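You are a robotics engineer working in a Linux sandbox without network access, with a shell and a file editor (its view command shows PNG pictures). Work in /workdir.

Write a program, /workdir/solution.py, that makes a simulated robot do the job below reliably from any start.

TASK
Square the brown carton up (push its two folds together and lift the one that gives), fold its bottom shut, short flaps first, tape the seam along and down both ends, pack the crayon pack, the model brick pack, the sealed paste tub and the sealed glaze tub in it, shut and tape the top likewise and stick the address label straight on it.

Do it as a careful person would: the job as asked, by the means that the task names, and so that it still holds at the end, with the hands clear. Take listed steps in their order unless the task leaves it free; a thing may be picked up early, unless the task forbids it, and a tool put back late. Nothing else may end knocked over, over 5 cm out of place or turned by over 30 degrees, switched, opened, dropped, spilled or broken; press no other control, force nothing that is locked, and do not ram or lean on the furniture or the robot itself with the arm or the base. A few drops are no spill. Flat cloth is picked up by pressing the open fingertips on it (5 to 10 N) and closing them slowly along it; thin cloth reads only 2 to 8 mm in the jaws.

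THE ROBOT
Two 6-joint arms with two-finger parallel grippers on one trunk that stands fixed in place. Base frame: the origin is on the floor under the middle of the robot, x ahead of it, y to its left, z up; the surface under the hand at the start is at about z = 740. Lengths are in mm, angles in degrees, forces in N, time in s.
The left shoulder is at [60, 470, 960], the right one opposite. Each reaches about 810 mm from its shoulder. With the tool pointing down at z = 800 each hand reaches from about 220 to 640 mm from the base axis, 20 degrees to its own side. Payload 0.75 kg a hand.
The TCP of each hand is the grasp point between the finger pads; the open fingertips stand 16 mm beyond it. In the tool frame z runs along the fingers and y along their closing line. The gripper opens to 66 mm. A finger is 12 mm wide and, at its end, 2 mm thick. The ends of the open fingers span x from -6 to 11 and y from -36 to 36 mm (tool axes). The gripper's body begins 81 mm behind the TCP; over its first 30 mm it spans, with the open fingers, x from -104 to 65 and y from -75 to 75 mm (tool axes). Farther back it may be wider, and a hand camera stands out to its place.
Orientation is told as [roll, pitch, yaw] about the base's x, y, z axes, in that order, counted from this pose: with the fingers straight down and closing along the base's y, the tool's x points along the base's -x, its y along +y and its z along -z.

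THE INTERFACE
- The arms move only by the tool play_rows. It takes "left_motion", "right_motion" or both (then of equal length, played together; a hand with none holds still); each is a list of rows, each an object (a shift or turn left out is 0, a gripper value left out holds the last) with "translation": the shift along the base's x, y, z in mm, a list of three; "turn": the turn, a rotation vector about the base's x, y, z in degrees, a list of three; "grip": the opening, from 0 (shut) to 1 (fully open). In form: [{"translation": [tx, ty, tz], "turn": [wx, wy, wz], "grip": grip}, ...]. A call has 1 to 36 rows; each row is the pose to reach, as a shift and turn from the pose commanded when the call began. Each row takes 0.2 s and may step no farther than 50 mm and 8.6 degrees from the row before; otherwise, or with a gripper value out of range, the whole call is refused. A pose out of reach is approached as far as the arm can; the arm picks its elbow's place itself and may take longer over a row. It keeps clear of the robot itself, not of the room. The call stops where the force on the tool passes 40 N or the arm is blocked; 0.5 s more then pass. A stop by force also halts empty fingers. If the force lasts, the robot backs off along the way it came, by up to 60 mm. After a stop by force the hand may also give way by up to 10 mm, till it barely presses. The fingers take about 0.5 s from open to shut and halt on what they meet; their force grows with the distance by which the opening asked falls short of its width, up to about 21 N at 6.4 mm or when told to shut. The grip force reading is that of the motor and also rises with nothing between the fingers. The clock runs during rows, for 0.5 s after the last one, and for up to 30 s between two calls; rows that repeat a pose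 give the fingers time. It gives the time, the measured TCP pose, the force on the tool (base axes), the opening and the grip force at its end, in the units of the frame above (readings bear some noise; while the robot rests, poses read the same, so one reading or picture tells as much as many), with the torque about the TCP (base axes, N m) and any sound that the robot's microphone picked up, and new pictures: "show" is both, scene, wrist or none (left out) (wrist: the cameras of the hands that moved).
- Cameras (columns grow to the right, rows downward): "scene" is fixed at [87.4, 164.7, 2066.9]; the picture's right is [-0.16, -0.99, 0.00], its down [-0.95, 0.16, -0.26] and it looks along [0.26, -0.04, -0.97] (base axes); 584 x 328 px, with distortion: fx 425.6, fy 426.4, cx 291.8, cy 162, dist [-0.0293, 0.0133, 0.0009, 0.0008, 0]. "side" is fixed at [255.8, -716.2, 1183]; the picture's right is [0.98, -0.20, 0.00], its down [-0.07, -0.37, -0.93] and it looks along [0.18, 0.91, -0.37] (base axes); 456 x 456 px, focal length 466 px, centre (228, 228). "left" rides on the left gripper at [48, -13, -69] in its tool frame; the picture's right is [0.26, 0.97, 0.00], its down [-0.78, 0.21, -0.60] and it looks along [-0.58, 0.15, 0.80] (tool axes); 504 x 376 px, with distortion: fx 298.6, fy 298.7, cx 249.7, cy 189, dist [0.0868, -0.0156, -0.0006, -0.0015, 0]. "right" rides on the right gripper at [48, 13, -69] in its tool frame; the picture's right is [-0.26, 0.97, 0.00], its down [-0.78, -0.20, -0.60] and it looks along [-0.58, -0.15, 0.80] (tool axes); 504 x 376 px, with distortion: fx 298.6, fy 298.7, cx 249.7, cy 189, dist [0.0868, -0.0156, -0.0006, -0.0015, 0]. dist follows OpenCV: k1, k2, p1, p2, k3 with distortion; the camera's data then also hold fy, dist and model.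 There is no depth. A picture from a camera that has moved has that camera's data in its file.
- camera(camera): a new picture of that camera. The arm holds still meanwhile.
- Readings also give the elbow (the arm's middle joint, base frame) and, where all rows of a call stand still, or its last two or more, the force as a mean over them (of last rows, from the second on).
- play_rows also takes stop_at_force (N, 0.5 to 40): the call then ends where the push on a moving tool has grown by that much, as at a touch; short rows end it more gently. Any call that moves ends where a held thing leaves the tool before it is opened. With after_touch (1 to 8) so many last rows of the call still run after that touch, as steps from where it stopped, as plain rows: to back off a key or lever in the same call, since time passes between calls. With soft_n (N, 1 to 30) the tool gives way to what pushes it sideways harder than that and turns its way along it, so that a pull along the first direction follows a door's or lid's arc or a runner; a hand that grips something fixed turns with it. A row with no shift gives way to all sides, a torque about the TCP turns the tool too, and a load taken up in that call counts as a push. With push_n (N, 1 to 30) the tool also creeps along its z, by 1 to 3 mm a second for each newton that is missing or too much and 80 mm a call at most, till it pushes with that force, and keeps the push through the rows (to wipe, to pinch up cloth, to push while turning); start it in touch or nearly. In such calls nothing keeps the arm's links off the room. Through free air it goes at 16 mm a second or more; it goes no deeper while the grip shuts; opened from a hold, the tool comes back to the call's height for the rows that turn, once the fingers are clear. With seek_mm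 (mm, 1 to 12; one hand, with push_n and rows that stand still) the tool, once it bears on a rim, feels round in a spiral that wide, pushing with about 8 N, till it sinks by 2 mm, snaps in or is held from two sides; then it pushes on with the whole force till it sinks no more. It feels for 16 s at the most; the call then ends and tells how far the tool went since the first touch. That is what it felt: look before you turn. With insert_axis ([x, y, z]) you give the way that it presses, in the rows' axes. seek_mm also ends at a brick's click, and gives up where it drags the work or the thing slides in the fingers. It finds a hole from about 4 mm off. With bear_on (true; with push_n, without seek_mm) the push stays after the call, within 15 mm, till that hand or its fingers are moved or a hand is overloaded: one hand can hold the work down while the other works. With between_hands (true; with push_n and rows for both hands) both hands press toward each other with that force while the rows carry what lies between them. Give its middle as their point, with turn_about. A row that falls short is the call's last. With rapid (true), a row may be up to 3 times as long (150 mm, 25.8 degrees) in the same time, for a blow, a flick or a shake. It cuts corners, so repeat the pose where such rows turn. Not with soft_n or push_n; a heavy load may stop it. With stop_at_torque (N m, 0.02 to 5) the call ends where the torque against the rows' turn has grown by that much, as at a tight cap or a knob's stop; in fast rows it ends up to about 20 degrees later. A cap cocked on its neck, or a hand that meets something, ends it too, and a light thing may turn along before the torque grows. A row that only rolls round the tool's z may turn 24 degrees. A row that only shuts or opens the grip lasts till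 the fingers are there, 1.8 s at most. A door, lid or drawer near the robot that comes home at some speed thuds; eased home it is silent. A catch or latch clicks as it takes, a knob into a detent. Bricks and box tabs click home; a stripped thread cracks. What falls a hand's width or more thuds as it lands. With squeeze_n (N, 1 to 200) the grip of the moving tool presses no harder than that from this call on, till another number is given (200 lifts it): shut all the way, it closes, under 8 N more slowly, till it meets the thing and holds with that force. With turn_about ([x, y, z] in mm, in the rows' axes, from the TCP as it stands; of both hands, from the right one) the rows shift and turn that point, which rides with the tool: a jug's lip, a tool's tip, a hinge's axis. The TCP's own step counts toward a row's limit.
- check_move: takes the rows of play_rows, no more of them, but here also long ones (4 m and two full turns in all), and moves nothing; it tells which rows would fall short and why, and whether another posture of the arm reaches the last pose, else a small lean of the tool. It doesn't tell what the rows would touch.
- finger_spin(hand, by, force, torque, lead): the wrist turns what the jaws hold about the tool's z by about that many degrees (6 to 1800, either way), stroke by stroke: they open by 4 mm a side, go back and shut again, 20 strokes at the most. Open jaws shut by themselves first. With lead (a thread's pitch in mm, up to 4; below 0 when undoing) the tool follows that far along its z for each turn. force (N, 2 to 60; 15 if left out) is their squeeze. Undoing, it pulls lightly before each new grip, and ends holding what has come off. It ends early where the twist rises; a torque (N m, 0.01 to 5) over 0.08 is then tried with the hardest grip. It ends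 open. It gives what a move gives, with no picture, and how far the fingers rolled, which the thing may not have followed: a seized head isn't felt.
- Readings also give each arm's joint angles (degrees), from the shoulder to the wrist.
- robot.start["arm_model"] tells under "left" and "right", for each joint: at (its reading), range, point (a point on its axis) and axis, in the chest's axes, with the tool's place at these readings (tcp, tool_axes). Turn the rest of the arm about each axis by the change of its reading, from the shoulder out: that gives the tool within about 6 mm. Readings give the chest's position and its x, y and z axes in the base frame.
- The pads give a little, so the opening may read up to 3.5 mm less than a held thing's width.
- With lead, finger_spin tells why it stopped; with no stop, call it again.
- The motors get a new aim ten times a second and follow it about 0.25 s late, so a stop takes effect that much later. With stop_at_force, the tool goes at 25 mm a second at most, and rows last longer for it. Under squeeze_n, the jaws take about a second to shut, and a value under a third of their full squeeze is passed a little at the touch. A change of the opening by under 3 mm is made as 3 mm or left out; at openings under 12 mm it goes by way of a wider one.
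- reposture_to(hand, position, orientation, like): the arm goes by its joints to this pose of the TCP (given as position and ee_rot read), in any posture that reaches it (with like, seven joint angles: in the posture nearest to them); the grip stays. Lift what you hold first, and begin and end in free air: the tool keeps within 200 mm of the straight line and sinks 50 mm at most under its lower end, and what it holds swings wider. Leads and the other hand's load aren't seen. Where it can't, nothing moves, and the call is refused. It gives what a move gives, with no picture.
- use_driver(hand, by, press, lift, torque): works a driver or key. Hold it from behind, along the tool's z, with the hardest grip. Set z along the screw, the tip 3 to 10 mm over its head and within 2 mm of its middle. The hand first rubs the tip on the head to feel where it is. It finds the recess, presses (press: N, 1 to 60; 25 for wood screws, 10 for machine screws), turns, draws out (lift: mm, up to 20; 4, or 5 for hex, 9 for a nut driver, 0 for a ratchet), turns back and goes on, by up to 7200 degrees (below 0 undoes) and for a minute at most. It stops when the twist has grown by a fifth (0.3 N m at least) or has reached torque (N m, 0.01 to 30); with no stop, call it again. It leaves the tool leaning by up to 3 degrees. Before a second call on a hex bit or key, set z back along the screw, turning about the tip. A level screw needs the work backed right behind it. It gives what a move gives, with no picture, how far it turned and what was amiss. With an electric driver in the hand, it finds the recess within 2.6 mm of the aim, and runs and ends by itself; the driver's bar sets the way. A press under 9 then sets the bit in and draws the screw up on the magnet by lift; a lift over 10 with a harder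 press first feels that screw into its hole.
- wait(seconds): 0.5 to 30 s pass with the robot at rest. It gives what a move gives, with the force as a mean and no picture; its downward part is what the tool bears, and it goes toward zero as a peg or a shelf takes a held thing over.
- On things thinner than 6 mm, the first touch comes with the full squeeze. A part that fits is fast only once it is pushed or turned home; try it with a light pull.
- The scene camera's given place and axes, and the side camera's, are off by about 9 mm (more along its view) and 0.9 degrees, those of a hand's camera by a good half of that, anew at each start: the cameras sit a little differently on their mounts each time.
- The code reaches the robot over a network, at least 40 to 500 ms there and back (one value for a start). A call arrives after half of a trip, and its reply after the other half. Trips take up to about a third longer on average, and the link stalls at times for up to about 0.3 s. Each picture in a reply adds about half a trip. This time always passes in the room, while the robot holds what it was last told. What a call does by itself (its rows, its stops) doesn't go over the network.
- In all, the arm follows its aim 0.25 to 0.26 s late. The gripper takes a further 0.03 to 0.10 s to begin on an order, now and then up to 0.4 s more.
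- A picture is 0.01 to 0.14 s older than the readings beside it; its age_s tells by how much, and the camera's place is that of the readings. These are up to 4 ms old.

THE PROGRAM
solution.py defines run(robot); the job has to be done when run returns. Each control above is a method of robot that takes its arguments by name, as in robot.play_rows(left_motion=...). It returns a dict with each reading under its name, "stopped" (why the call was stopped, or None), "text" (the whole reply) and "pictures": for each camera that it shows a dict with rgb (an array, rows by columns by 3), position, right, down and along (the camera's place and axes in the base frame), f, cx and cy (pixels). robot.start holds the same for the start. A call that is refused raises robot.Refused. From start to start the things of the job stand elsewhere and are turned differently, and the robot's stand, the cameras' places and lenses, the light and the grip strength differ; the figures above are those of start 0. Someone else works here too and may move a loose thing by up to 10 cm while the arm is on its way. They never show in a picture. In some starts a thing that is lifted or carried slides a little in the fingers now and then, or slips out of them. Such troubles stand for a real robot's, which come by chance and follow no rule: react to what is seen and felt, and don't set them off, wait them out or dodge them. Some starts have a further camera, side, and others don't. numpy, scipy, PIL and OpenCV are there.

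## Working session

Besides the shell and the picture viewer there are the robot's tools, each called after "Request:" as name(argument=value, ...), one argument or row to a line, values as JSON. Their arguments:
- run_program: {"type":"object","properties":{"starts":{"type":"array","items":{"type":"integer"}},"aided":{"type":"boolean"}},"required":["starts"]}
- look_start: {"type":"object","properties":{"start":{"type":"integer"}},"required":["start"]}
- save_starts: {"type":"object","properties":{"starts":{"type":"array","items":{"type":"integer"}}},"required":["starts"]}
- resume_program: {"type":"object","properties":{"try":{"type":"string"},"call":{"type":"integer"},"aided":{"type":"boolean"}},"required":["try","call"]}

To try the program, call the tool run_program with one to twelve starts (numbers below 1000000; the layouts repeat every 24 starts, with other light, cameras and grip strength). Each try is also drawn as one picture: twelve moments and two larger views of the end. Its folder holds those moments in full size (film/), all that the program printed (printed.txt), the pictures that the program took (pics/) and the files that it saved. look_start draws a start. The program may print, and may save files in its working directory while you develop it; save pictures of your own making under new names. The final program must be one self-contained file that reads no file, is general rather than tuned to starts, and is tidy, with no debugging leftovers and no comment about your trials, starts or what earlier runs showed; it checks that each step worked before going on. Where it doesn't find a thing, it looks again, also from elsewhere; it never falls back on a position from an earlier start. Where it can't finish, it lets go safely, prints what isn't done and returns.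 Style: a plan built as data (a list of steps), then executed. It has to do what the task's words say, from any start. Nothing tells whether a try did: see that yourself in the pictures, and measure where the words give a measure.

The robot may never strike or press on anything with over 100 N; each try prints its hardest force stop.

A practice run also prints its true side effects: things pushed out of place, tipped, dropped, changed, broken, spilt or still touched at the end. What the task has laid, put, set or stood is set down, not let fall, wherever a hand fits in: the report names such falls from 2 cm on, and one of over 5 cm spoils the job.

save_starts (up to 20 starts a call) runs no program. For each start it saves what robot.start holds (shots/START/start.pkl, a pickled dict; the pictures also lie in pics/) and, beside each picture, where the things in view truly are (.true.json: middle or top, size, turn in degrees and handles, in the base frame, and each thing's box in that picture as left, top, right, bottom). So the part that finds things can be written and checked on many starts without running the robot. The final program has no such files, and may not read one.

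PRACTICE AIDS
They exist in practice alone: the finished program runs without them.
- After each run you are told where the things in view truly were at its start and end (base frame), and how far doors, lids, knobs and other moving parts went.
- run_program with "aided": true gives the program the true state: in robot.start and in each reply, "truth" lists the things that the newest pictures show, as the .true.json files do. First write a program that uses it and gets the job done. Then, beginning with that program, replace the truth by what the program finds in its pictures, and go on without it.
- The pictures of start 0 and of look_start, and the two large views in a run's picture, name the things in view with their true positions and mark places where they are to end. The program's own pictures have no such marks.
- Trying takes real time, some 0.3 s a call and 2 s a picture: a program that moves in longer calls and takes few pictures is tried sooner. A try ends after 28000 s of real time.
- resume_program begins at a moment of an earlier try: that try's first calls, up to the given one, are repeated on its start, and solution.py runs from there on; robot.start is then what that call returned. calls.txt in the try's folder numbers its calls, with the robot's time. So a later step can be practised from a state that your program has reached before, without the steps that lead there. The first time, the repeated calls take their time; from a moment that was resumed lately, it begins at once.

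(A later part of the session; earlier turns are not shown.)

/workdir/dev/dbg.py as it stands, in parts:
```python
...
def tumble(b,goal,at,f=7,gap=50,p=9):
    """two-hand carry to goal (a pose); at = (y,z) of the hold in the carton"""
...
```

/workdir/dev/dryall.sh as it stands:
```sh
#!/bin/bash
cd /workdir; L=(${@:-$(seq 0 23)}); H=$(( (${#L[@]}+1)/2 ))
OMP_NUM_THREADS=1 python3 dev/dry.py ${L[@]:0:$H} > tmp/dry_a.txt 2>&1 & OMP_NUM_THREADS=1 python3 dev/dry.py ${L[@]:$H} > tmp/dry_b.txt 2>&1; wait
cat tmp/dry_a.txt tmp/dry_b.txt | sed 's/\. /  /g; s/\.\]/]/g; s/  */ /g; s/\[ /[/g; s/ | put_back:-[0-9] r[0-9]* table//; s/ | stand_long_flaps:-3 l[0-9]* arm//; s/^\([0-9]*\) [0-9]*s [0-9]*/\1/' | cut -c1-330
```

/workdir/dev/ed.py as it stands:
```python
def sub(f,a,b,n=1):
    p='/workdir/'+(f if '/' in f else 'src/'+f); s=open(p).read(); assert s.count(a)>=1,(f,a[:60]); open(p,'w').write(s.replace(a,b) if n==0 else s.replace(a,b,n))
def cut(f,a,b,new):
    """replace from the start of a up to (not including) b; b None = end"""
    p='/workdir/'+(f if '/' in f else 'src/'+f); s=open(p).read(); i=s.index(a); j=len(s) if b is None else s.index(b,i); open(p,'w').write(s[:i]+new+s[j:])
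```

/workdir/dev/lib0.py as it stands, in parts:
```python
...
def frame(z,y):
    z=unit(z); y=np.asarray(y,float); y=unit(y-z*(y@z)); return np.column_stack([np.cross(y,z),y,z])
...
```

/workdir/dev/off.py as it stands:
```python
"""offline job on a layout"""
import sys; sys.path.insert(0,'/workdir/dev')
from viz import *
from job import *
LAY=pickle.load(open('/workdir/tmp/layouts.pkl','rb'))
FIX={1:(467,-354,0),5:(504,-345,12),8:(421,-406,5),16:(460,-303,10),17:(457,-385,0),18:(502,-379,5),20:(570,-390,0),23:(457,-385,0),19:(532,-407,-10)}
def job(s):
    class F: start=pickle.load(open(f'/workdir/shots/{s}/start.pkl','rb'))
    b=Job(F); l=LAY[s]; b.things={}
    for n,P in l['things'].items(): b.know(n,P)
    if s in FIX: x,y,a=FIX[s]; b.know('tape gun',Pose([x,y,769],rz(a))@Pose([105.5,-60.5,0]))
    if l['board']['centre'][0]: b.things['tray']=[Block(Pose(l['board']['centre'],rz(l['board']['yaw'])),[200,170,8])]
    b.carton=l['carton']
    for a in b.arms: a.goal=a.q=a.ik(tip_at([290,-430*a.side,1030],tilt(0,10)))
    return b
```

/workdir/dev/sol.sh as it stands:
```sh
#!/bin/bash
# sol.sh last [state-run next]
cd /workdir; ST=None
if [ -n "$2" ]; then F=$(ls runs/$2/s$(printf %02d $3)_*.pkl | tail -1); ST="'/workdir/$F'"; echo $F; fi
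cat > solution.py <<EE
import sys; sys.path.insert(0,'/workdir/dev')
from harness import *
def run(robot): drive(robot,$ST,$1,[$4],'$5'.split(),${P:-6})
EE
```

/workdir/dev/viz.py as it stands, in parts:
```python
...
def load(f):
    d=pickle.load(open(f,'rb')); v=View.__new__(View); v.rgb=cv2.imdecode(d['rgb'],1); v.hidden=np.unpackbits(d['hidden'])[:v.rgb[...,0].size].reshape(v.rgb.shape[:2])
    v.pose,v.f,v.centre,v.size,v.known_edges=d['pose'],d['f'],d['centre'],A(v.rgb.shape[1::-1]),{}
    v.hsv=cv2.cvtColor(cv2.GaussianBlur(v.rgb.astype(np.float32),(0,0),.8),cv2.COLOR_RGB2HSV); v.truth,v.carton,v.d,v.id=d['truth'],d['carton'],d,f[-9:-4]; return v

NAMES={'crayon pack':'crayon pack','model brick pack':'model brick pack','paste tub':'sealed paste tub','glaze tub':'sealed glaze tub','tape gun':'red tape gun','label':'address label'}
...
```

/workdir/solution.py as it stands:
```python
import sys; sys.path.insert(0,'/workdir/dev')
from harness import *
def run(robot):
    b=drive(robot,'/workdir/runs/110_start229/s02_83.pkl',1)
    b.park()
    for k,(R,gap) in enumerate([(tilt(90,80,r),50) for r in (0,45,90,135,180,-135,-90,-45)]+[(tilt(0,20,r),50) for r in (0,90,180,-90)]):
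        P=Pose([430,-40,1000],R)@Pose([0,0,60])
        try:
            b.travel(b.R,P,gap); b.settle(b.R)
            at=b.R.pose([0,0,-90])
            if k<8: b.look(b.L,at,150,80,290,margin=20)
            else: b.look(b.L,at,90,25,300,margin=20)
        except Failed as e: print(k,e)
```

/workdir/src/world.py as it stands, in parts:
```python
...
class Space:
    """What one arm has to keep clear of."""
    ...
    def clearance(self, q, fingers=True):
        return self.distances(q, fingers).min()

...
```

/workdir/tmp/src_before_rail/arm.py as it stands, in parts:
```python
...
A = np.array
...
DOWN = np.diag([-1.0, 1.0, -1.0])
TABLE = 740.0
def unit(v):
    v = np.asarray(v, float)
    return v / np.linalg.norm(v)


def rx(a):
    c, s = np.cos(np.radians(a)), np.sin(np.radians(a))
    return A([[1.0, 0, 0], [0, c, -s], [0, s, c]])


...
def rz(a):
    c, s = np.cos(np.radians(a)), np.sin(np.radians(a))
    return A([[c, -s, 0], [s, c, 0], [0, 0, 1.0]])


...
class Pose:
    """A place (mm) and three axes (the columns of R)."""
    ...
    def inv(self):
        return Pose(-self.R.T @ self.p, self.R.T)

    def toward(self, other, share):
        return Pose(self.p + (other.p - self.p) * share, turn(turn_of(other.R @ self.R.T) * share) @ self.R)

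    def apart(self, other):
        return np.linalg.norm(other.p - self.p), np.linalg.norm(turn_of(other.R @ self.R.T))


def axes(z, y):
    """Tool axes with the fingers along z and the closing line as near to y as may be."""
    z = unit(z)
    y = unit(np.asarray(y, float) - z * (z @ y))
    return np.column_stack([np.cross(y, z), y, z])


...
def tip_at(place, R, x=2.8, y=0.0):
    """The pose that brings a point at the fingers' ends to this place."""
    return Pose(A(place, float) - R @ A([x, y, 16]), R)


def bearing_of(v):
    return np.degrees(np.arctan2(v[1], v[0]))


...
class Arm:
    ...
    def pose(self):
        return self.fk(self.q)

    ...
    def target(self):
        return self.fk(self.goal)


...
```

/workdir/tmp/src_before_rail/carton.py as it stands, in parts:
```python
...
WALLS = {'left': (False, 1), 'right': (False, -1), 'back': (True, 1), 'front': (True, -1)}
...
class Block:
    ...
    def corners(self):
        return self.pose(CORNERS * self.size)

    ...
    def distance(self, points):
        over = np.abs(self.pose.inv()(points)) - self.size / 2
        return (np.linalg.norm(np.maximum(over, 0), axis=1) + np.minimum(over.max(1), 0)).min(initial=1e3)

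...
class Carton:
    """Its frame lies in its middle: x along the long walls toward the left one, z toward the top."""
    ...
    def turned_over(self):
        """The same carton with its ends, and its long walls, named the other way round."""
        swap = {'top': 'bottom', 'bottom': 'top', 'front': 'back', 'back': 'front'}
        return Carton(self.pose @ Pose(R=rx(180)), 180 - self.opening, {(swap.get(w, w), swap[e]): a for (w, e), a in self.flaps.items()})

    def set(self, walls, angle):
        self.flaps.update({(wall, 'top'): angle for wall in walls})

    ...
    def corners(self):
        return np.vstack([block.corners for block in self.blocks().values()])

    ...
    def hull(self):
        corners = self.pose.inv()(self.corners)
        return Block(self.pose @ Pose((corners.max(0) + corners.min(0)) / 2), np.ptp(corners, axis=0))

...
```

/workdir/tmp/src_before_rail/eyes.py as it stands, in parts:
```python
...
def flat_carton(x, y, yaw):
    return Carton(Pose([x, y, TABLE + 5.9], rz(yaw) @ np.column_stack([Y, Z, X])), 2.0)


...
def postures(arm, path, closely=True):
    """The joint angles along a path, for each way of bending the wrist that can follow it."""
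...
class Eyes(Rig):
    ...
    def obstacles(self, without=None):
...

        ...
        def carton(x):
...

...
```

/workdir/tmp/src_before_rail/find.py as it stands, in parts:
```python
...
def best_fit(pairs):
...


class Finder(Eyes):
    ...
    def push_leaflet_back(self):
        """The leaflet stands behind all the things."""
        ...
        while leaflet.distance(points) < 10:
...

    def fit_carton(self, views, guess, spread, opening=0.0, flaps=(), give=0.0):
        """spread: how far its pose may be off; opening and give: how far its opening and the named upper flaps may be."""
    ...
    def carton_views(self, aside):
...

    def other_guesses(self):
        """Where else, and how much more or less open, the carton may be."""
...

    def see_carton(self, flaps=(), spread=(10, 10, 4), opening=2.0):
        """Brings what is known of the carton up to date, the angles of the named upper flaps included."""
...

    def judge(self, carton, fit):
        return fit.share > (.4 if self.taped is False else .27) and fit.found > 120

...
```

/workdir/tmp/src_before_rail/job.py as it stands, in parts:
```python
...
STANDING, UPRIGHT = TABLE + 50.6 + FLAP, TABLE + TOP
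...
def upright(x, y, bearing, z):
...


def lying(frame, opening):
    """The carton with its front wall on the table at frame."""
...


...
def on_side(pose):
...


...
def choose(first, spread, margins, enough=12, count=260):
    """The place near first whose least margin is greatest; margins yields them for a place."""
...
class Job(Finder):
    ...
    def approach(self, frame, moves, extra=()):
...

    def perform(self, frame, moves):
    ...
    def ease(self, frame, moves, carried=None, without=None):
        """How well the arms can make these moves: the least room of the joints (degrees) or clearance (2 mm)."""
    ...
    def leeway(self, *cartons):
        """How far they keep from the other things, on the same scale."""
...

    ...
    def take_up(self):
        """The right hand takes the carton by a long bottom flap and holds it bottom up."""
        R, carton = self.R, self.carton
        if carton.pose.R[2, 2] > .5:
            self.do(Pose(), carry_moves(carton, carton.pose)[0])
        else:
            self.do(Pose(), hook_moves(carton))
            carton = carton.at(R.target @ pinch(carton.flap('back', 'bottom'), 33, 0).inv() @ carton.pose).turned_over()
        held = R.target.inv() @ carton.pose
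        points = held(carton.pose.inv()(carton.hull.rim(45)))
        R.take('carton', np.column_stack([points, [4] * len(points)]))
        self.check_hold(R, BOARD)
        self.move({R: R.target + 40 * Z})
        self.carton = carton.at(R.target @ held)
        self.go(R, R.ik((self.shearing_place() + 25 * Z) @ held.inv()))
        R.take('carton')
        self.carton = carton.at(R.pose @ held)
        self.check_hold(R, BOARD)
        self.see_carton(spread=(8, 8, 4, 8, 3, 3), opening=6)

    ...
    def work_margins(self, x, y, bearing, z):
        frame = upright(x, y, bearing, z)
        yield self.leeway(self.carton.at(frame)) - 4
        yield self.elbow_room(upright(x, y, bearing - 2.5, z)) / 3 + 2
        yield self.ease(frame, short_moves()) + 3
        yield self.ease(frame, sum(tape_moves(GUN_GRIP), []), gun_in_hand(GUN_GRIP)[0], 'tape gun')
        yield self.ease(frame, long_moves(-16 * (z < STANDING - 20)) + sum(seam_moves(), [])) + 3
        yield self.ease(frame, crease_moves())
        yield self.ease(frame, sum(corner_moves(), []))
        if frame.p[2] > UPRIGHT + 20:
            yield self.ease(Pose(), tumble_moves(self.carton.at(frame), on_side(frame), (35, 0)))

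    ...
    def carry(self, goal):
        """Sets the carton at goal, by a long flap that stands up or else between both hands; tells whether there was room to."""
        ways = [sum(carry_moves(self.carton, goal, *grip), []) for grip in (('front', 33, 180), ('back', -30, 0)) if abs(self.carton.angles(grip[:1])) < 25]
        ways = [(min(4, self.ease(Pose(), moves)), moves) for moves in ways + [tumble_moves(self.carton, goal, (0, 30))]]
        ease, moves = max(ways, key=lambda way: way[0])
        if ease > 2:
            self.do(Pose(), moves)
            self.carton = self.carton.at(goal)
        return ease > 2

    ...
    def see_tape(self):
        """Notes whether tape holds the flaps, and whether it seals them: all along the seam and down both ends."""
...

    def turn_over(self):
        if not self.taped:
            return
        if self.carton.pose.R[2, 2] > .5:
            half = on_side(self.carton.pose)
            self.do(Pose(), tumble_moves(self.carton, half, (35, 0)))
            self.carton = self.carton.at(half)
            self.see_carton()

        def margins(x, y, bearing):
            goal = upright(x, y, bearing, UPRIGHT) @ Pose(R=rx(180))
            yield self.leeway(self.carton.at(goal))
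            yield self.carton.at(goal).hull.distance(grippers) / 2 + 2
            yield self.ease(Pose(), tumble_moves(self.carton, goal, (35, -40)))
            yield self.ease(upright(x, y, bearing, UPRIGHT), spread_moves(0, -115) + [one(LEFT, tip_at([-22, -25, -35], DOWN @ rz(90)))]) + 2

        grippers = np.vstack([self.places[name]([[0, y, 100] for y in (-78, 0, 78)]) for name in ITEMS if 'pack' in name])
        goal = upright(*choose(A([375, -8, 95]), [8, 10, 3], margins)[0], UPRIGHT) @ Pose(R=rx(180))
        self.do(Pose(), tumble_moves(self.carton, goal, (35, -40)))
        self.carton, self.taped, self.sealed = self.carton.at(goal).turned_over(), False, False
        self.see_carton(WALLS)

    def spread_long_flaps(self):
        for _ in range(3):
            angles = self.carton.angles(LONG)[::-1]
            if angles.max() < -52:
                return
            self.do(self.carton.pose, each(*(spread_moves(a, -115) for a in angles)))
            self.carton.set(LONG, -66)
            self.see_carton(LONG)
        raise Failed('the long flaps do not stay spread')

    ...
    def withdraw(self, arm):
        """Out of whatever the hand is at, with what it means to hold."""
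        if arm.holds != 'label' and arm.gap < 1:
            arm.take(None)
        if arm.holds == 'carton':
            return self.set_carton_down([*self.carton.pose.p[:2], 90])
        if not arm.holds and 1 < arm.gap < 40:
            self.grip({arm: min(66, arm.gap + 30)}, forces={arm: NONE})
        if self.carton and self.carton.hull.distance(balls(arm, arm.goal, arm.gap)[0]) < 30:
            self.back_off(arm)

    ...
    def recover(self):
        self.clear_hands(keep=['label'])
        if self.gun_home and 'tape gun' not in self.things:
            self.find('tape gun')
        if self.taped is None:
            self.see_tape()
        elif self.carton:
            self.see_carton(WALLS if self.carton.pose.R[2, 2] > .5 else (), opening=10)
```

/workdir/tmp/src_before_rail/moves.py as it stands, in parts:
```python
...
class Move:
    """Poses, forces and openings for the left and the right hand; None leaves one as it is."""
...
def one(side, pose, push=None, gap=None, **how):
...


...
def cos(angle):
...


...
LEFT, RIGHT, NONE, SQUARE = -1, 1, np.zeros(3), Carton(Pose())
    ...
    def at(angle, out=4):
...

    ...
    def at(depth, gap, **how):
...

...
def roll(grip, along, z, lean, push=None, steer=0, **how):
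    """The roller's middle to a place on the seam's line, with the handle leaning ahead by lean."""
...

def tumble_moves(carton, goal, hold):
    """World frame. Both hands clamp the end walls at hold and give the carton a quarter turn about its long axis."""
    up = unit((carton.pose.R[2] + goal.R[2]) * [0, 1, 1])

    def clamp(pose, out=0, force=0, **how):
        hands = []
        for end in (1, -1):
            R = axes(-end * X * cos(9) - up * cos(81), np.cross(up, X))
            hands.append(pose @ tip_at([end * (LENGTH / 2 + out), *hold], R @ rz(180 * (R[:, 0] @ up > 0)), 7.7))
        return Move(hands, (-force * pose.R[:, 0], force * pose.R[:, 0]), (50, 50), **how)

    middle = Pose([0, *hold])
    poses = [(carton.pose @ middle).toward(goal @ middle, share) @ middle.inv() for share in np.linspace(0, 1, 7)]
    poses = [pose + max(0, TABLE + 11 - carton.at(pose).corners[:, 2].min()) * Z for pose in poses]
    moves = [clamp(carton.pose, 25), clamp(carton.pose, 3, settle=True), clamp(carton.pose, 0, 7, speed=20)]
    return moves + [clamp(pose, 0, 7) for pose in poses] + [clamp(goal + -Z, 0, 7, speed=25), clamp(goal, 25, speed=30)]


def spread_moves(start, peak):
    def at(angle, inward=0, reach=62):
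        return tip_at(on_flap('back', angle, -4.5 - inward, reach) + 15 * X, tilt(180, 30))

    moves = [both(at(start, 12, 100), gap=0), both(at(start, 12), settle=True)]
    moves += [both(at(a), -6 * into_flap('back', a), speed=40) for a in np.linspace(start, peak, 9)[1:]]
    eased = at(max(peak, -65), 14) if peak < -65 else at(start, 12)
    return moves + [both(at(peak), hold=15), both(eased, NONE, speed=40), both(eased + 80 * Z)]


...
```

```bash
cd /workdir; python3 - <<'E'
import sys; sys.path.insert(0,'dev')
from ed import *
cut('moves.py','def tumble_moves','def spread_moves','''def tumble_moves(carton, goal, hold, rolls=(0, 0), tip=9):
    """World frame. Both hands clamp the end walls at hold and give the carton a quarter turn about its long axis."""
    ups = [rx(roll) @ unit((carton.pose.R[2] + goal.R[2]) * [0, 1, 1]) for roll in rolls]

    def clamp(pose, out=0, force=0, **how):
        hands = []
        for end, up in zip((1, -1), ups):
            R = axes(-end * X * cos(tip) - up * cos(90 - tip), np.cross(up, X))
            hands.append(pose @ tip_at([end * (LENGTH / 2 + out), *hold], R @ rz(180 * (R[:, 0] @ up > 0)), 7.7))
        return Move(hands, (-force * pose.R[:, 0], force * pose.R[:, 0]), (50, 50), **how)

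    middle = Pose([0, *hold])
    poses = [(carton.pose @ middle).toward(goal @ middle, share) @ middle.inv() for share in np.linspace(0, 1, 7)]
    poses = [pose + max(0, TABLE + 11 - carton.at(pose).corners[:, 2].min()) * Z for pose in poses]
    moves = [clamp(carton.pose, 25), clamp(carton.pose, 3, settle=True), clamp(carton.pose, 0, 7, speed=20)]
    return moves + [clamp(pose, 0, 7) for pose in poses] + [clamp(goal + -Z, 0, 7, speed=25), clamp(goal, 25, speed=30)]


''')
E
grep -n "def spread_moves" src/moves.py; cat > tmp/a3.py <<'E'
import sys; sys.path.insert(0,'/workdir/dev')
from off import *
def per(b,moves):
    out=[]
    for k,arm in enumerate(b.arms):
        path=[m.poses[k] for m in moves]; T=postures(arm,path,False)
        if not T: out.append((-99,-99)); continue
        t=max(T,key=lambda t:min(map(room,t))); sp=Space(arm,b.obstacles())
        out.append((min(min(map(room,t)),(t[:,4]*np.sign(t[0,4])).min()),min(sp.clearance(q,False) for q in t)))
    return out
C=[(9,0),(20,0),(30,0),(20,-20),(20,-35),(30,-20),(30,-35),(20,20)]
print(C)
for s in range(24):
    b=job(s)
    if any(n not in b.places for n in THINGS): continue
    b.push_leaflet_back()
    W=upright(415,-127,113,STANDING) if s!=16 else upright(412,-115,115,STANDING)
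    c=Carton(W); c.set(WALLS,90); half=on_side(W); goal=upright(365,-5,95,UPRIGHT)@Pose(R=rx(180))
    r=[per(b,tumble_moves(c.at(half),goal,(35,-40),(ro,ro),tip)) for tip,ro in C]
    r1=[per(b,tumble_moves(c,half,(35,0),(0,0),tip)) for tip in (9,20,30)]
    print('%2d'%s,'L',*['%4d'%x[0][1] for x in r],' R',*['%4d'%x[1][1] for x in r],' first L',*['%3d'%x[0][1] for x in r1],'R',*['%3d'%x[1][1] for x in r1])
print('room L',*['%4d'%x[0][0] for x in r],' R',*['%4d'%x[1][0] for x in r],[ (round(x[0][0]),round(x[1][0])) for x in r1])
E
python3 tmp/a3.py
```

```text
217:def spread_moves(start, peak):
[(9, 0), (20, 0), (30, 0), (20, -20), (20, -35), (30, -20), (30, -35), (20, 20)]
 0 L    7   21   34   22    6   27   -2    4  R    2   11   22    8   -3   15    0    6  first L  30  28  28 R   5  22  37
 1 L    1   -3   -4    8    6   19   -2    3  R   12   27   40   11   -1   18    2   25  first L  30  28  28 R  11  26  39
 2 L   -4   12   29   20    6   27   -2   -9  R   41   54   66   51   40   61   45   32  first L  30  28  28 R  39  46  59
 3 L   17   19   24   25    6   27   -2    5  R   32   53   66   52   39   59   45   28  first L  19  28  28 R   8  25  40
 4 L   16   19   24   25    6   27   -2    5  R   40   49   59   40   26   54   44   32  first L  18  28  28 R  31  36  47
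 5 L  -10   -8   -3    6    6   21   -2  -10  R   13   30   48   18   11   28   19   25  first L  27  28  28 R   4  18  30
 6 L    4   23   28   25    6   27   -2    4  R   16   32   48   31   32   44   41   28  first L  30  28  28 R  14  28  41
 7 L    0   15   27   23    6   27   -2   -9  R   17   31   46    9   -2   18    0   28  first L  24  28  28 R   7  19  31
 8 L    7   10   15   17    6   27   -2    7  R    7   24   40    0  -11   17    5   28  first L  30  28  28 R  19  32  43
 9 L    7   22   35   23    6   27   -2   11  R   24   39   52   24    5   39   20   32  first L  15  28  28 R  10  19  30
10 L    0   16   29   17    6   27   -2    0  R   18   31   43   10   -2   18    0   25  first L  30  28  28 R   4  17  29
11 L    6    1    1   15    6   23   -2   10  R   16   32   48   31   31   44   41   26  first L  30  28  28 R   7  24  40
12 L    4   21   24   22    6   27   -2    1  R   17   30   42    8   -3   15    0   25  first L  23  28  28 R   4  17  29
13 L  -17   -9   -8    4    6   18   -2  -19  R   14   30   45   29   29   40   37   27  first L  23  28  28 R  13  27  40
14 L   -8   -4   -7    6    6   20   -2  -12  R   12   27   40   23    9   32   26   27  first L  30  28  28 R  12  26  40
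15 L    2   12   24   25    6   27   -2    0  R   36   54   66   54   39   61   45   28  first L  28  28  28 R   7  22  35
16 L    8   21   32   18   -2   24   -3    7  R   -1    9   20    8   -3   15    0    0  first L  21  22  21 R   7  21  35
17 L    1   -1   -1   11    6   20   -2    5  R   12   27   40   21    6   35   24   28  first L  30  28  28 R  12  27  40
18 L    7   -3   -2   10    6   19   -2    5  R   14   30   46   29   29   40   36   26  first L  30  28  28 R   7  25  40
19 L   10   22   25   24    6   27   -2    6  R   27   39   51   24   23   29   24   31  first L  20  28  28 R  16  33  46
20 L    0   18   21   22    6   27   -2   -6  R   34   48   65   33   32   44   36   32  first L  30  28  28 R  12  24  40
21 L    0    9   24   25    6   27   -2   -5  R   23   39   52   17   -1   33   15   32  first L  22  28  28 R   8  22  32
22 L    7   -1   -1   11    6   20   -2    5  R   12   27   40   25   16   32   27   26  first L  26  28  28 R  12  26  40
23 L    7   -1   -1   11    6   20   -2    5  R   12   27   40   21    6   35   24   28  first L  26  28  28 R  12  27  40
room L   26   28   22   32   29   24   26   23  R   17   22   22   24   20   29   23   17 [(28, 9), (25, 8), (8, 6)]
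```

```bash
cd /workdir; python3 - <<'E'
import sys; sys.path.insert(0,'dev')
from ed import *
cut('moves.py','def tumble_moves','def spread_moves','''# Where the fingers clamp the end walls (across and up), how far the hands are rolled, and how far tipped to stay above the other things.
TO_SIDE, TO_BOTTOM, LEVEL = ((42, 7), 0, 20), ((40, -46), -20, 30), ((0, 38), 0, 25)


def tumble_moves(carton, goal, hold, roll, tip):
    """World frame. Both hands clamp the end walls and bring the carton to goal, by a quarter turn about its long axis at most."""
    up = rx(roll) @ unit((carton.pose.R[2] + goal.R[2]) * [0, 1, 1])

    def clamp(pose, out=0, force=0, **how):
        hands = []
        for end in (1, -1):
            R = axes(-end * X * cos(tip) - up * cos(90 - tip), np.cross(up, X))
            hands.append(pose @ tip_at([end * (LENGTH / 2 + out), *hold], R @ rz(180 * (R[:, 0] @ up > 0)), -1))
        return Move(hands, (-force * pose.R[:, 0], force * pose.R[:, 0]), (50, 50), **how)

    middle = Pose([0, *hold])
    poses = [(carton.pose @ middle).toward(goal @ middle, share) @ middle.inv() for share in np.linspace(0, 1, 7)]
    poses = [pose + max(0, TABLE + 11 - carton.at(pose).corners[:, 2].min()) * Z for pose in poses]
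    moves = [clamp(carton.pose, 25), clamp(carton.pose, 3, settle=True), clamp(carton.pose, -1, 7, speed=20)]
    return moves + [clamp(pose, -1, 7) for pose in poses] + [clamp(goal + -Z, -1, 7, speed=25), clamp(goal, 25, speed=30)]


''')
sub('job.py',"on_side(frame), (35, 0))","on_side(frame), *TO_SIDE)")
sub('job.py',"goal, (0, 30))","goal, *LEVEL)")
sub('job.py',"half, (35, 0))","half, *TO_SIDE)")
sub('job.py',"goal, (35, -40))","goal, *TO_BOTTOM)",0)
E
grep -n "tumble_moves" src/job.py; time dev/dryall.sh 13 17 16 5
```

```text
247:            yield self.ease(Pose(), tumble_moves(self.carton.at(frame), on_side(frame), *TO_SIDE))
256:        ways = [(min(4, self.ease(Pose(), moves)), moves) for moves in ways + [tumble_moves(self.carton, goal, *LEVEL)]]
442:            self.do(Pose(), tumble_moves(self.carton, half, *TO_SIDE))
450:            yield self.ease(Pose(), tumble_moves(self.carton, goal, *TO_BOTTOM))
455:        self.do(Pose(), tumble_moves(self.carton, goal, *TO_BOTTOM))
13 [483 -26 -1] 7 | [483 -26 0] 7 | [420 -54] 10 | [410 -125 114] 7 | put_back:-59 r395 tilt | [345 -6 96] 9 | [419 -130 113] 6 | peel_label:2 l546 bench
17 [483 -11 -1] 7 | [483 -11 0] 7 | [420 -54] 10 | [410 -125 114] 7 | put_back:-59 r395 tilt | [345 -6 96] 9 | [419 -130 113] 6
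16 [483 38 -1] 7 | [483 38 0] 7 | [420 -54] 10 | [411 -118 113] 7 | put_back:-59 r395 tilt | [345 -6 96] 9 | [416 -122 113] 4
5 [478 -34 4] 1 | [482 -17 0] 7 | [483 -18 -0] 7 | [420 -54] 10 | [410 -125 114] 7 | put_back:-59 r395 tilt | [345 -6 96] 9 | [419 -130 113] 6 | peel_label:3 l546 bench
real	2m7.416s
user	3m45.091s
sys	0m0.203s
```

```bash
cd /workdir; cat > tmp/a4.py <<'E'
import sys; sys.path.insert(0,'/workdir/dev')
from harness import *
seen=set()
for D in sorted(glob.glob('runs/*start*'))[::-1]:
    s=D.split('start')[1]
    F=sorted(glob.glob(D+'/v*s.pkl'))
    if s in seen or len(F)<4 or int(F[0][-9:-5])>12: continue
    seen.add(s); T=[pickle.load(open(f,'rb'))['truth'] for f in F[:5]]; out=[]
    for n in list(NAMES.values())+['brown carton']:
        P=[A(t[n]['centre']) for t in T if n in t]
        if len(P)>1 and np.ptp(P,axis=0).max()>2: out.append((n,[p.round() for p in P]))
    print(D,[f[-9:-5] for f in F[:5]],out)
E
python3 tmp/a4.py 2>&1 | cut -c1-250; grep -l MOVED runs/*/log.txt
```

```text
runs/110_start234 ['0008', '0075', '0076', '0077', '0097'] []
runs/110_start233 ['0008', '0076', '0077', '0078', '0091'] []
runs/110_start231 ['0008', '0075', '0076', '0077', '0090'] []
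runs/110_start229 ['0008', '0075', '0076', '0077', '0090'] []
runs/108_start226 ['0008', '0074', '0075', '0076', '0089'] []
runs/108_start219 ['0008', '0075', '0076', '0077', '0090'] []
runs/108_start218 ['0008', '0072', '0073', '0074', '0087'] []
runs/108_start217 ['0008', '0073', '0074', '0075', '0088'] []
runs/107_start225 ['0008', '0072', '0073', '0074', '0087'] []
runs/107_start224 ['0008', '0076', '0077', '0078', '0091'] []
runs/107_start222 ['0008', '0071', '0072', '0073', '0086'] []
runs/107_start221 ['0008', '0072', '0073', '0074', '0087'] []
runs/102_start112 ['0006', '0072', '0073', '0074', '0087'] []
runs/102_start106 ['0008', '0073', '0074', '0075', '0088'] []
runs/102_start103 ['0008', '0072', '0073', '0074', '0087'] []
runs/096_start101 ['0008', '0074', '0075', '0076', '0089'] []
runs/094_start125 ['0008', '0076', '0077', '0078', '0091'] []
runs/090_start100 ['0008', '0072', '0073', '0074', '0087'] []
runs/072_start22 ['0008', '0072', '0073', '0074', '0087'] []
runs/088_start100/log.txt
runs/088_start101/log.txt
runs/088_start112/log.txt
runs/095_start101/log.txt
```

```bash
cd /workdir; grep -B3 -A2 MOVED runs/088_start10[01]/log.txt runs/088_start112/log.txt runs/095_start101/log.txt | cut -c1-220 | head -40
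```

```text
runs/088_start100/log.txt-    carton 0198l [498. -94. 746.] 89 open 2 [0. 0. 0. 0.] share 0.96/598  err [-0.2  0.3  0.2 -0.7 -0.1 -0. ] 0 [-0. -0.  0.  0.]
runs/088_start100/log.txt-3 open_up @203
runs/088_start100/log.txt-    crack (30, 291, 328) (30, 295, 343)
runs/088_start100/log.txt:    MOVED 246 crayon pack [407.0, 270.0, 758.0] [415.0, 304.0, 758.0] 0.00
runs/088_start100/log.txt:    MOVED 246 model brick pack [489.0, 174.0, 765.0] [496.0, 207.0, 765.0] 0.00
runs/088_start100/log.txt:    MOVED 246 paste tub [498.0, 283.0, 768.0] [507.0, 316.0, 768.0] 0.00
runs/088_start100/log.txt:    MOVED 246 glaze tub [398.0, 163.0, 767.0] [405.0, 197.0, 767.0] 0.00
runs/088_start100/log.txt-    carton 0246l [504. -39. 800.] 82 open 50 [0. 0. 0. 0.] share 0.19/121 BAD err [-12.2  -1.    1.7  34.   -0.1   0.1] 33 [-0. -0.  0.  0.]
runs/088_start100/log.txt-    carton 0246l [516. -39. 765.] 80 open 17 [0. 0. 0. 0.] share 0.90/539  err [-0.2 -0.7  0.1 -1.4 -0.1  0.1] -0 [-0. -0.  0.  0.]
--
runs/088_start101/log.txt-    find tape gun 82 [ 617. -368.  769.] err [ 0.6  1.3  0.  -0.1]
runs/088_start101/log.txt-2 line_up @82
runs/088_start101/log.txt-    carton 0085l [ 360. -132.  746.] 104 open 2 [0. 0. 0. 0.] share 0.94/557  err [ 0.  -0.5 -0.  -0.2 -0.1 -0. ] 0 [0. 0. 0. 0.]
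runs/088_start101/log.txt:    MOVED 110 tape gun [472.0, -359.0, 769.0] [478.0, -370.0, 769.0] -10.0
runs/088_start101/log.txt-    carton 0110l [ 451. -128.  746.] 96 open 2 [0. 0. 0. 0.] share 0.91/543  err [-0.7 -0.1  0.  -0.3 -0.   0.1] 0 [0. 0. 0. 0.]
runs/088_start101/log.txt-    carton 0136l [ 458. -126.  746.] 94 open 2 [0. 0. 0. 0.] share 0.91/542  err [-0.4  0.1 -0.  -0.4 -0.   0.1] 0 [0. 0. 0. 0.]
--
runs/088_start112/log.txt-    carton 0366l [500.  -4. 763.] 88 open -8 [0. 0. 0. 0.] share 0.42/242  err [  8.9 -44.1   3.3  16.8  -0.   -0.1] -10 [-0. -0.  0.  0.]
runs/088_start112/log.txt-3 open_up @371
runs/088_start112/log.txt-    crack (18, 166, 260) (22, 169, 258)
runs/088_start112/log.txt:    MOVED 414 crayon pack [297.0, 344.0, 758.0] [293.0, 369.0, 758.0] 7.00
runs/088_start112/log.txt:    MOVED 414 model brick pack [391.0, 259.0, 765.0] [396.0, 295.0, 765.0] 6.00
runs/088_start112/log.txt:    MOVED 414 paste tub [386.0, 368.0, 768.0] [379.0, 403.0, 768.0] 6.00
runs/088_start112/log.txt:    MOVED 414 glaze tub [302.0, 236.0, 767.0] [310.0, 262.0, 767.0] 7.00
runs/088_start112/log.txt-    carton 0414l [514.  32. 816.] 91 open 34 [0. 0. 0. 0.] share 0.22/136 BAD err [-12.3 -63.2   5.6  61.7  -0.1   0.1] 26 [-0.  0.  0.  0.]
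runs/088_start112/log.txt-    carton 0414l [513.  65. 821.] 90 open 39 [0. 0. 0. 0.] share 0.25/153 BAD err [-13.6 -29.7   4.3  67.   -0.1   0.1] 31 [-0.  0.  0.  0.]
--
runs/095_start101/log.txt--184.5 -24.5 9 gap 21.7 F 33.3 28@0.0 28@2.4 28@4.7 28@7.1 gap 21.7
runs/095_start101/log.txt:    MOVED 396 tape gun [476.0, -358.0, 837.0] [475.0, -361.0, 769.0] 0.00
runs/095_start101/log.txt--180 -16 9 gap 21.7 F 33.5 13@0.0 15@2.4 15@4.8 15@7.2 gap 21.7
runs/095_start101/log.txt:    MOVED 418 tape gun [478.0, -361.0, 847.0] [479.0, -365.0, 769.0] 1.00
runs/095_start101/log.txt--177 -10 9 gap 21.7 F 33.1 2@0.0 3@2.4 3@4.8 2@7.2 gap 21.7
runs/095_start101/log.txt:    MOVED 440 tape gun [481.0, -364.0, 856.0] [482.0, -365.0, 769.0] 0.00
runs/095_start101/log.txt--175 -3 9 gap 21.7 F 32.8 1@0.0 1@2.4 0@4.7 0@7.1 gap 21.7
runs/095_start101/log.txt:    MOVED 460 tape gun [480.0, -366.0, 856.0] [483.0, -366.0, 769.0] 0.00
runs/095_start101/log.txt--172 -14 25 gap 21.7 F 33.8 3@0.0 3@2.4 2@4.7 2@7.1 gap 21.7
runs/095_start101/log.txt:    MOVED 482 tape gun [483.0, -366.0, 855.0] [482.0, -369.0, 769.0] 0.00
runs/095_start101/log.txt--180 -24.5 9 gap 21.7 F 33.3 28@0.0 28@2.4 28@4.9 29@7.2 gap 21.7
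```

```bash
cd /workdir; python3 - <<'E'
import sys; sys.path.insert(0,'dev')
from ed import *
sub('carton.py',"""    def set(self, walls, angle):""",'''    def resting(self, roll=0):
        """On the table, rolled about its long axis to the nearest quarter turn and then on by roll."""
        R = self.pose.R
        carton = self.at(Pose(self.pose.p, rz(bearing_of(R[:, 0])) @ rx(90 * round(bearing_of(R[2, ::-1]) / 90) + roll)))
        return carton.at(carton.pose + (TABLE - carton.corners[:, 2].min()) * Z)

    def set(self, walls, angle):''')
sub('find.py',"""    def judge(self""",'''    def see_fallen_carton(self):
        """It has left the hands in the air, and may have come to rest on another side."""
        views = self.carton_views(0)
        guesses = [guess.resting(roll) for guess in self.other_guesses() for roll in (0, 90, -90)]
        carton = best_fit(self.fit_carton(views, guess, [22, 22, 12], 4) for guess in guesses)[0]
        self.carton = carton if self.taped or carton.pose.R[2, 1:].sum() > 0 else carton.turned_over()

    def judge(self''')
sub('moves.py',"""    up = rx(roll) @ unit((carton.pose.R[2] + goal.R[2]) * [0, 1, 1])
""","""    up = unit((carton.pose.R[2] + goal.R[2]) * [0, 1, 1])
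    way = -1 if up[1] < -.5 else 1
    up, hold = rx(way * roll) @ up, (way * hold[0], hold[1])
""")
sub('job.py',"""        held = R.target.inv() @ carton.pose
""","""        self.carton, held = carton, R.target.inv() @ carton.pose
""")
sub('job.py',"""        if arm.holds != 'label' and arm.gap < 1:
""","""        if arm.holds != 'label' and arm.gap < 1 or arm.holds == 'carton' and arm.gap > 7:
""")
sub('job.py',"""        if self.taped is None:
            self.see_tape()
        elif self.carton:
""","""        if self.carton and any(A(self.carton.pose.apart(self.carton.resting().pose)) > [6, 4]):
            self.see_fallen_carton()
        if self.taped is None:
            self.see_tape()
        elif self.carton:
""")
cut('job.py',"    def turn_over(self):","    def spread_long_flaps",'''    def tumble(self, goal, how):
        moves = tumble_moves(self.carton, goal, *how)
        self.approach(Pose(), moves)
        self.perform(Pose(), moves[1:3])
        held = self.R.target.inv() @ self.carton.pose
        try:
            self.perform(Pose(), moves[3:-1])
        finally:
            self.carton = self.carton.at(self.R.target @ held)
        self.carton = self.carton.at(goal)
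        self.perform(Pose(), moves[-1:])

    def packing_place(self):
        def margins(x, y, bearing):
            frame = upright(x, y, bearing, UPRIGHT)
            yield self.leeway(Carton(frame))
            yield Carton(frame).hull.distance(grippers) / 2 + 2
            yield self.ease(frame, spread_moves(0, -115) + [one(LEFT, tip_at([-22, -25, -35], DOWN @ rz(90)))]) + 2
            if self.taped:
                yield self.ease(Pose(), tumble_moves(self.carton, frame @ Pose(R=rx(180)), *TO_BOTTOM))

        grippers = np.vstack([self.places[name]([[0, y, 100] for y in (-78, 0, 78)]) for name in ITEMS if 'pack' in name])
        return upright(*choose(A([375, -8, 95]), [8, 10, 3], margins)[0], UPRIGHT)

    def turn_over(self):
        if self.taped and self.carton.pose.R[2, 2] > .5:
            self.tumble(on_side(self.carton.pose), TO_SIDE)
            self.see_carton()
        if self.taped and self.carton.pose.R[2, 2] > -.5:
            self.tumble(self.packing_place() @ Pose(R=rx(180)), TO_BOTTOM)
        if self.taped:
            self.carton, self.taped, self.sealed = self.carton.turned_over(), False, False
        self.see_carton(WALLS)
        place = self.packing_place()
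        if any(A(self.carton.pose.apart(place)) > [30, 10]) and self.carry(place):
            self.see_carton(WALLS)

''')
E
grep -n "def resting" -A5 src/carton.py; python3 - <<'E'
import sys; sys.path.insert(0,'/workdir/dev')
from harness import *
for c in (lying(Pose([480,0,TABLE]),2),lying(Pose([480,0,TABLE],rz(10)),50),flat_carton(400,0,10),Carton(upright(400,0,100,STANDING))):
    print(c.pose.apart(c.resting().pose))
c=Carton(upright(400,0,100,STANDING)); c.set(WALLS,90)
for P in (on_side(c.pose),upright(400,0,100,UPRIGHT)@Pose(R=rx(180))): print(c.at(P).pose.apart(c.at(P).resting().pose))
E
```

```text
63:    def resting(self, roll=0):
64-        """On the table, rolled about its long axis to the nearest quarter turn and then on by roll."""
65-        R = self.pose.R
66-        carton = self.at(Pose(self.pose.p, rz(bearing_of(R[:, 0])) @ rx(90 * round(bearing_of(R[2, ::-1]) / 90) + roll)))
67-        return carton.at(carton.pose + (TABLE - carton.corners[:, 2].min()) * Z)
68-
(np.float64(0.0), np.float64(4.961562726608714e-15))
(np.float64(0.0), np.float64(3.59468125366229e-15))
(np.float64(0.017462252687550972), np.float64(3.59468125366229e-15))
(np.float64(0.0), np.float64(0.0))
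(np.float64(0.0), np.float64(0.0))
(np.float64(0.049999999999954525), np.float64(0.0))
```

```bash
cd /workdir; P=2 dev/sol.sh 99 "" "" 16
```

```text
(no output)
```

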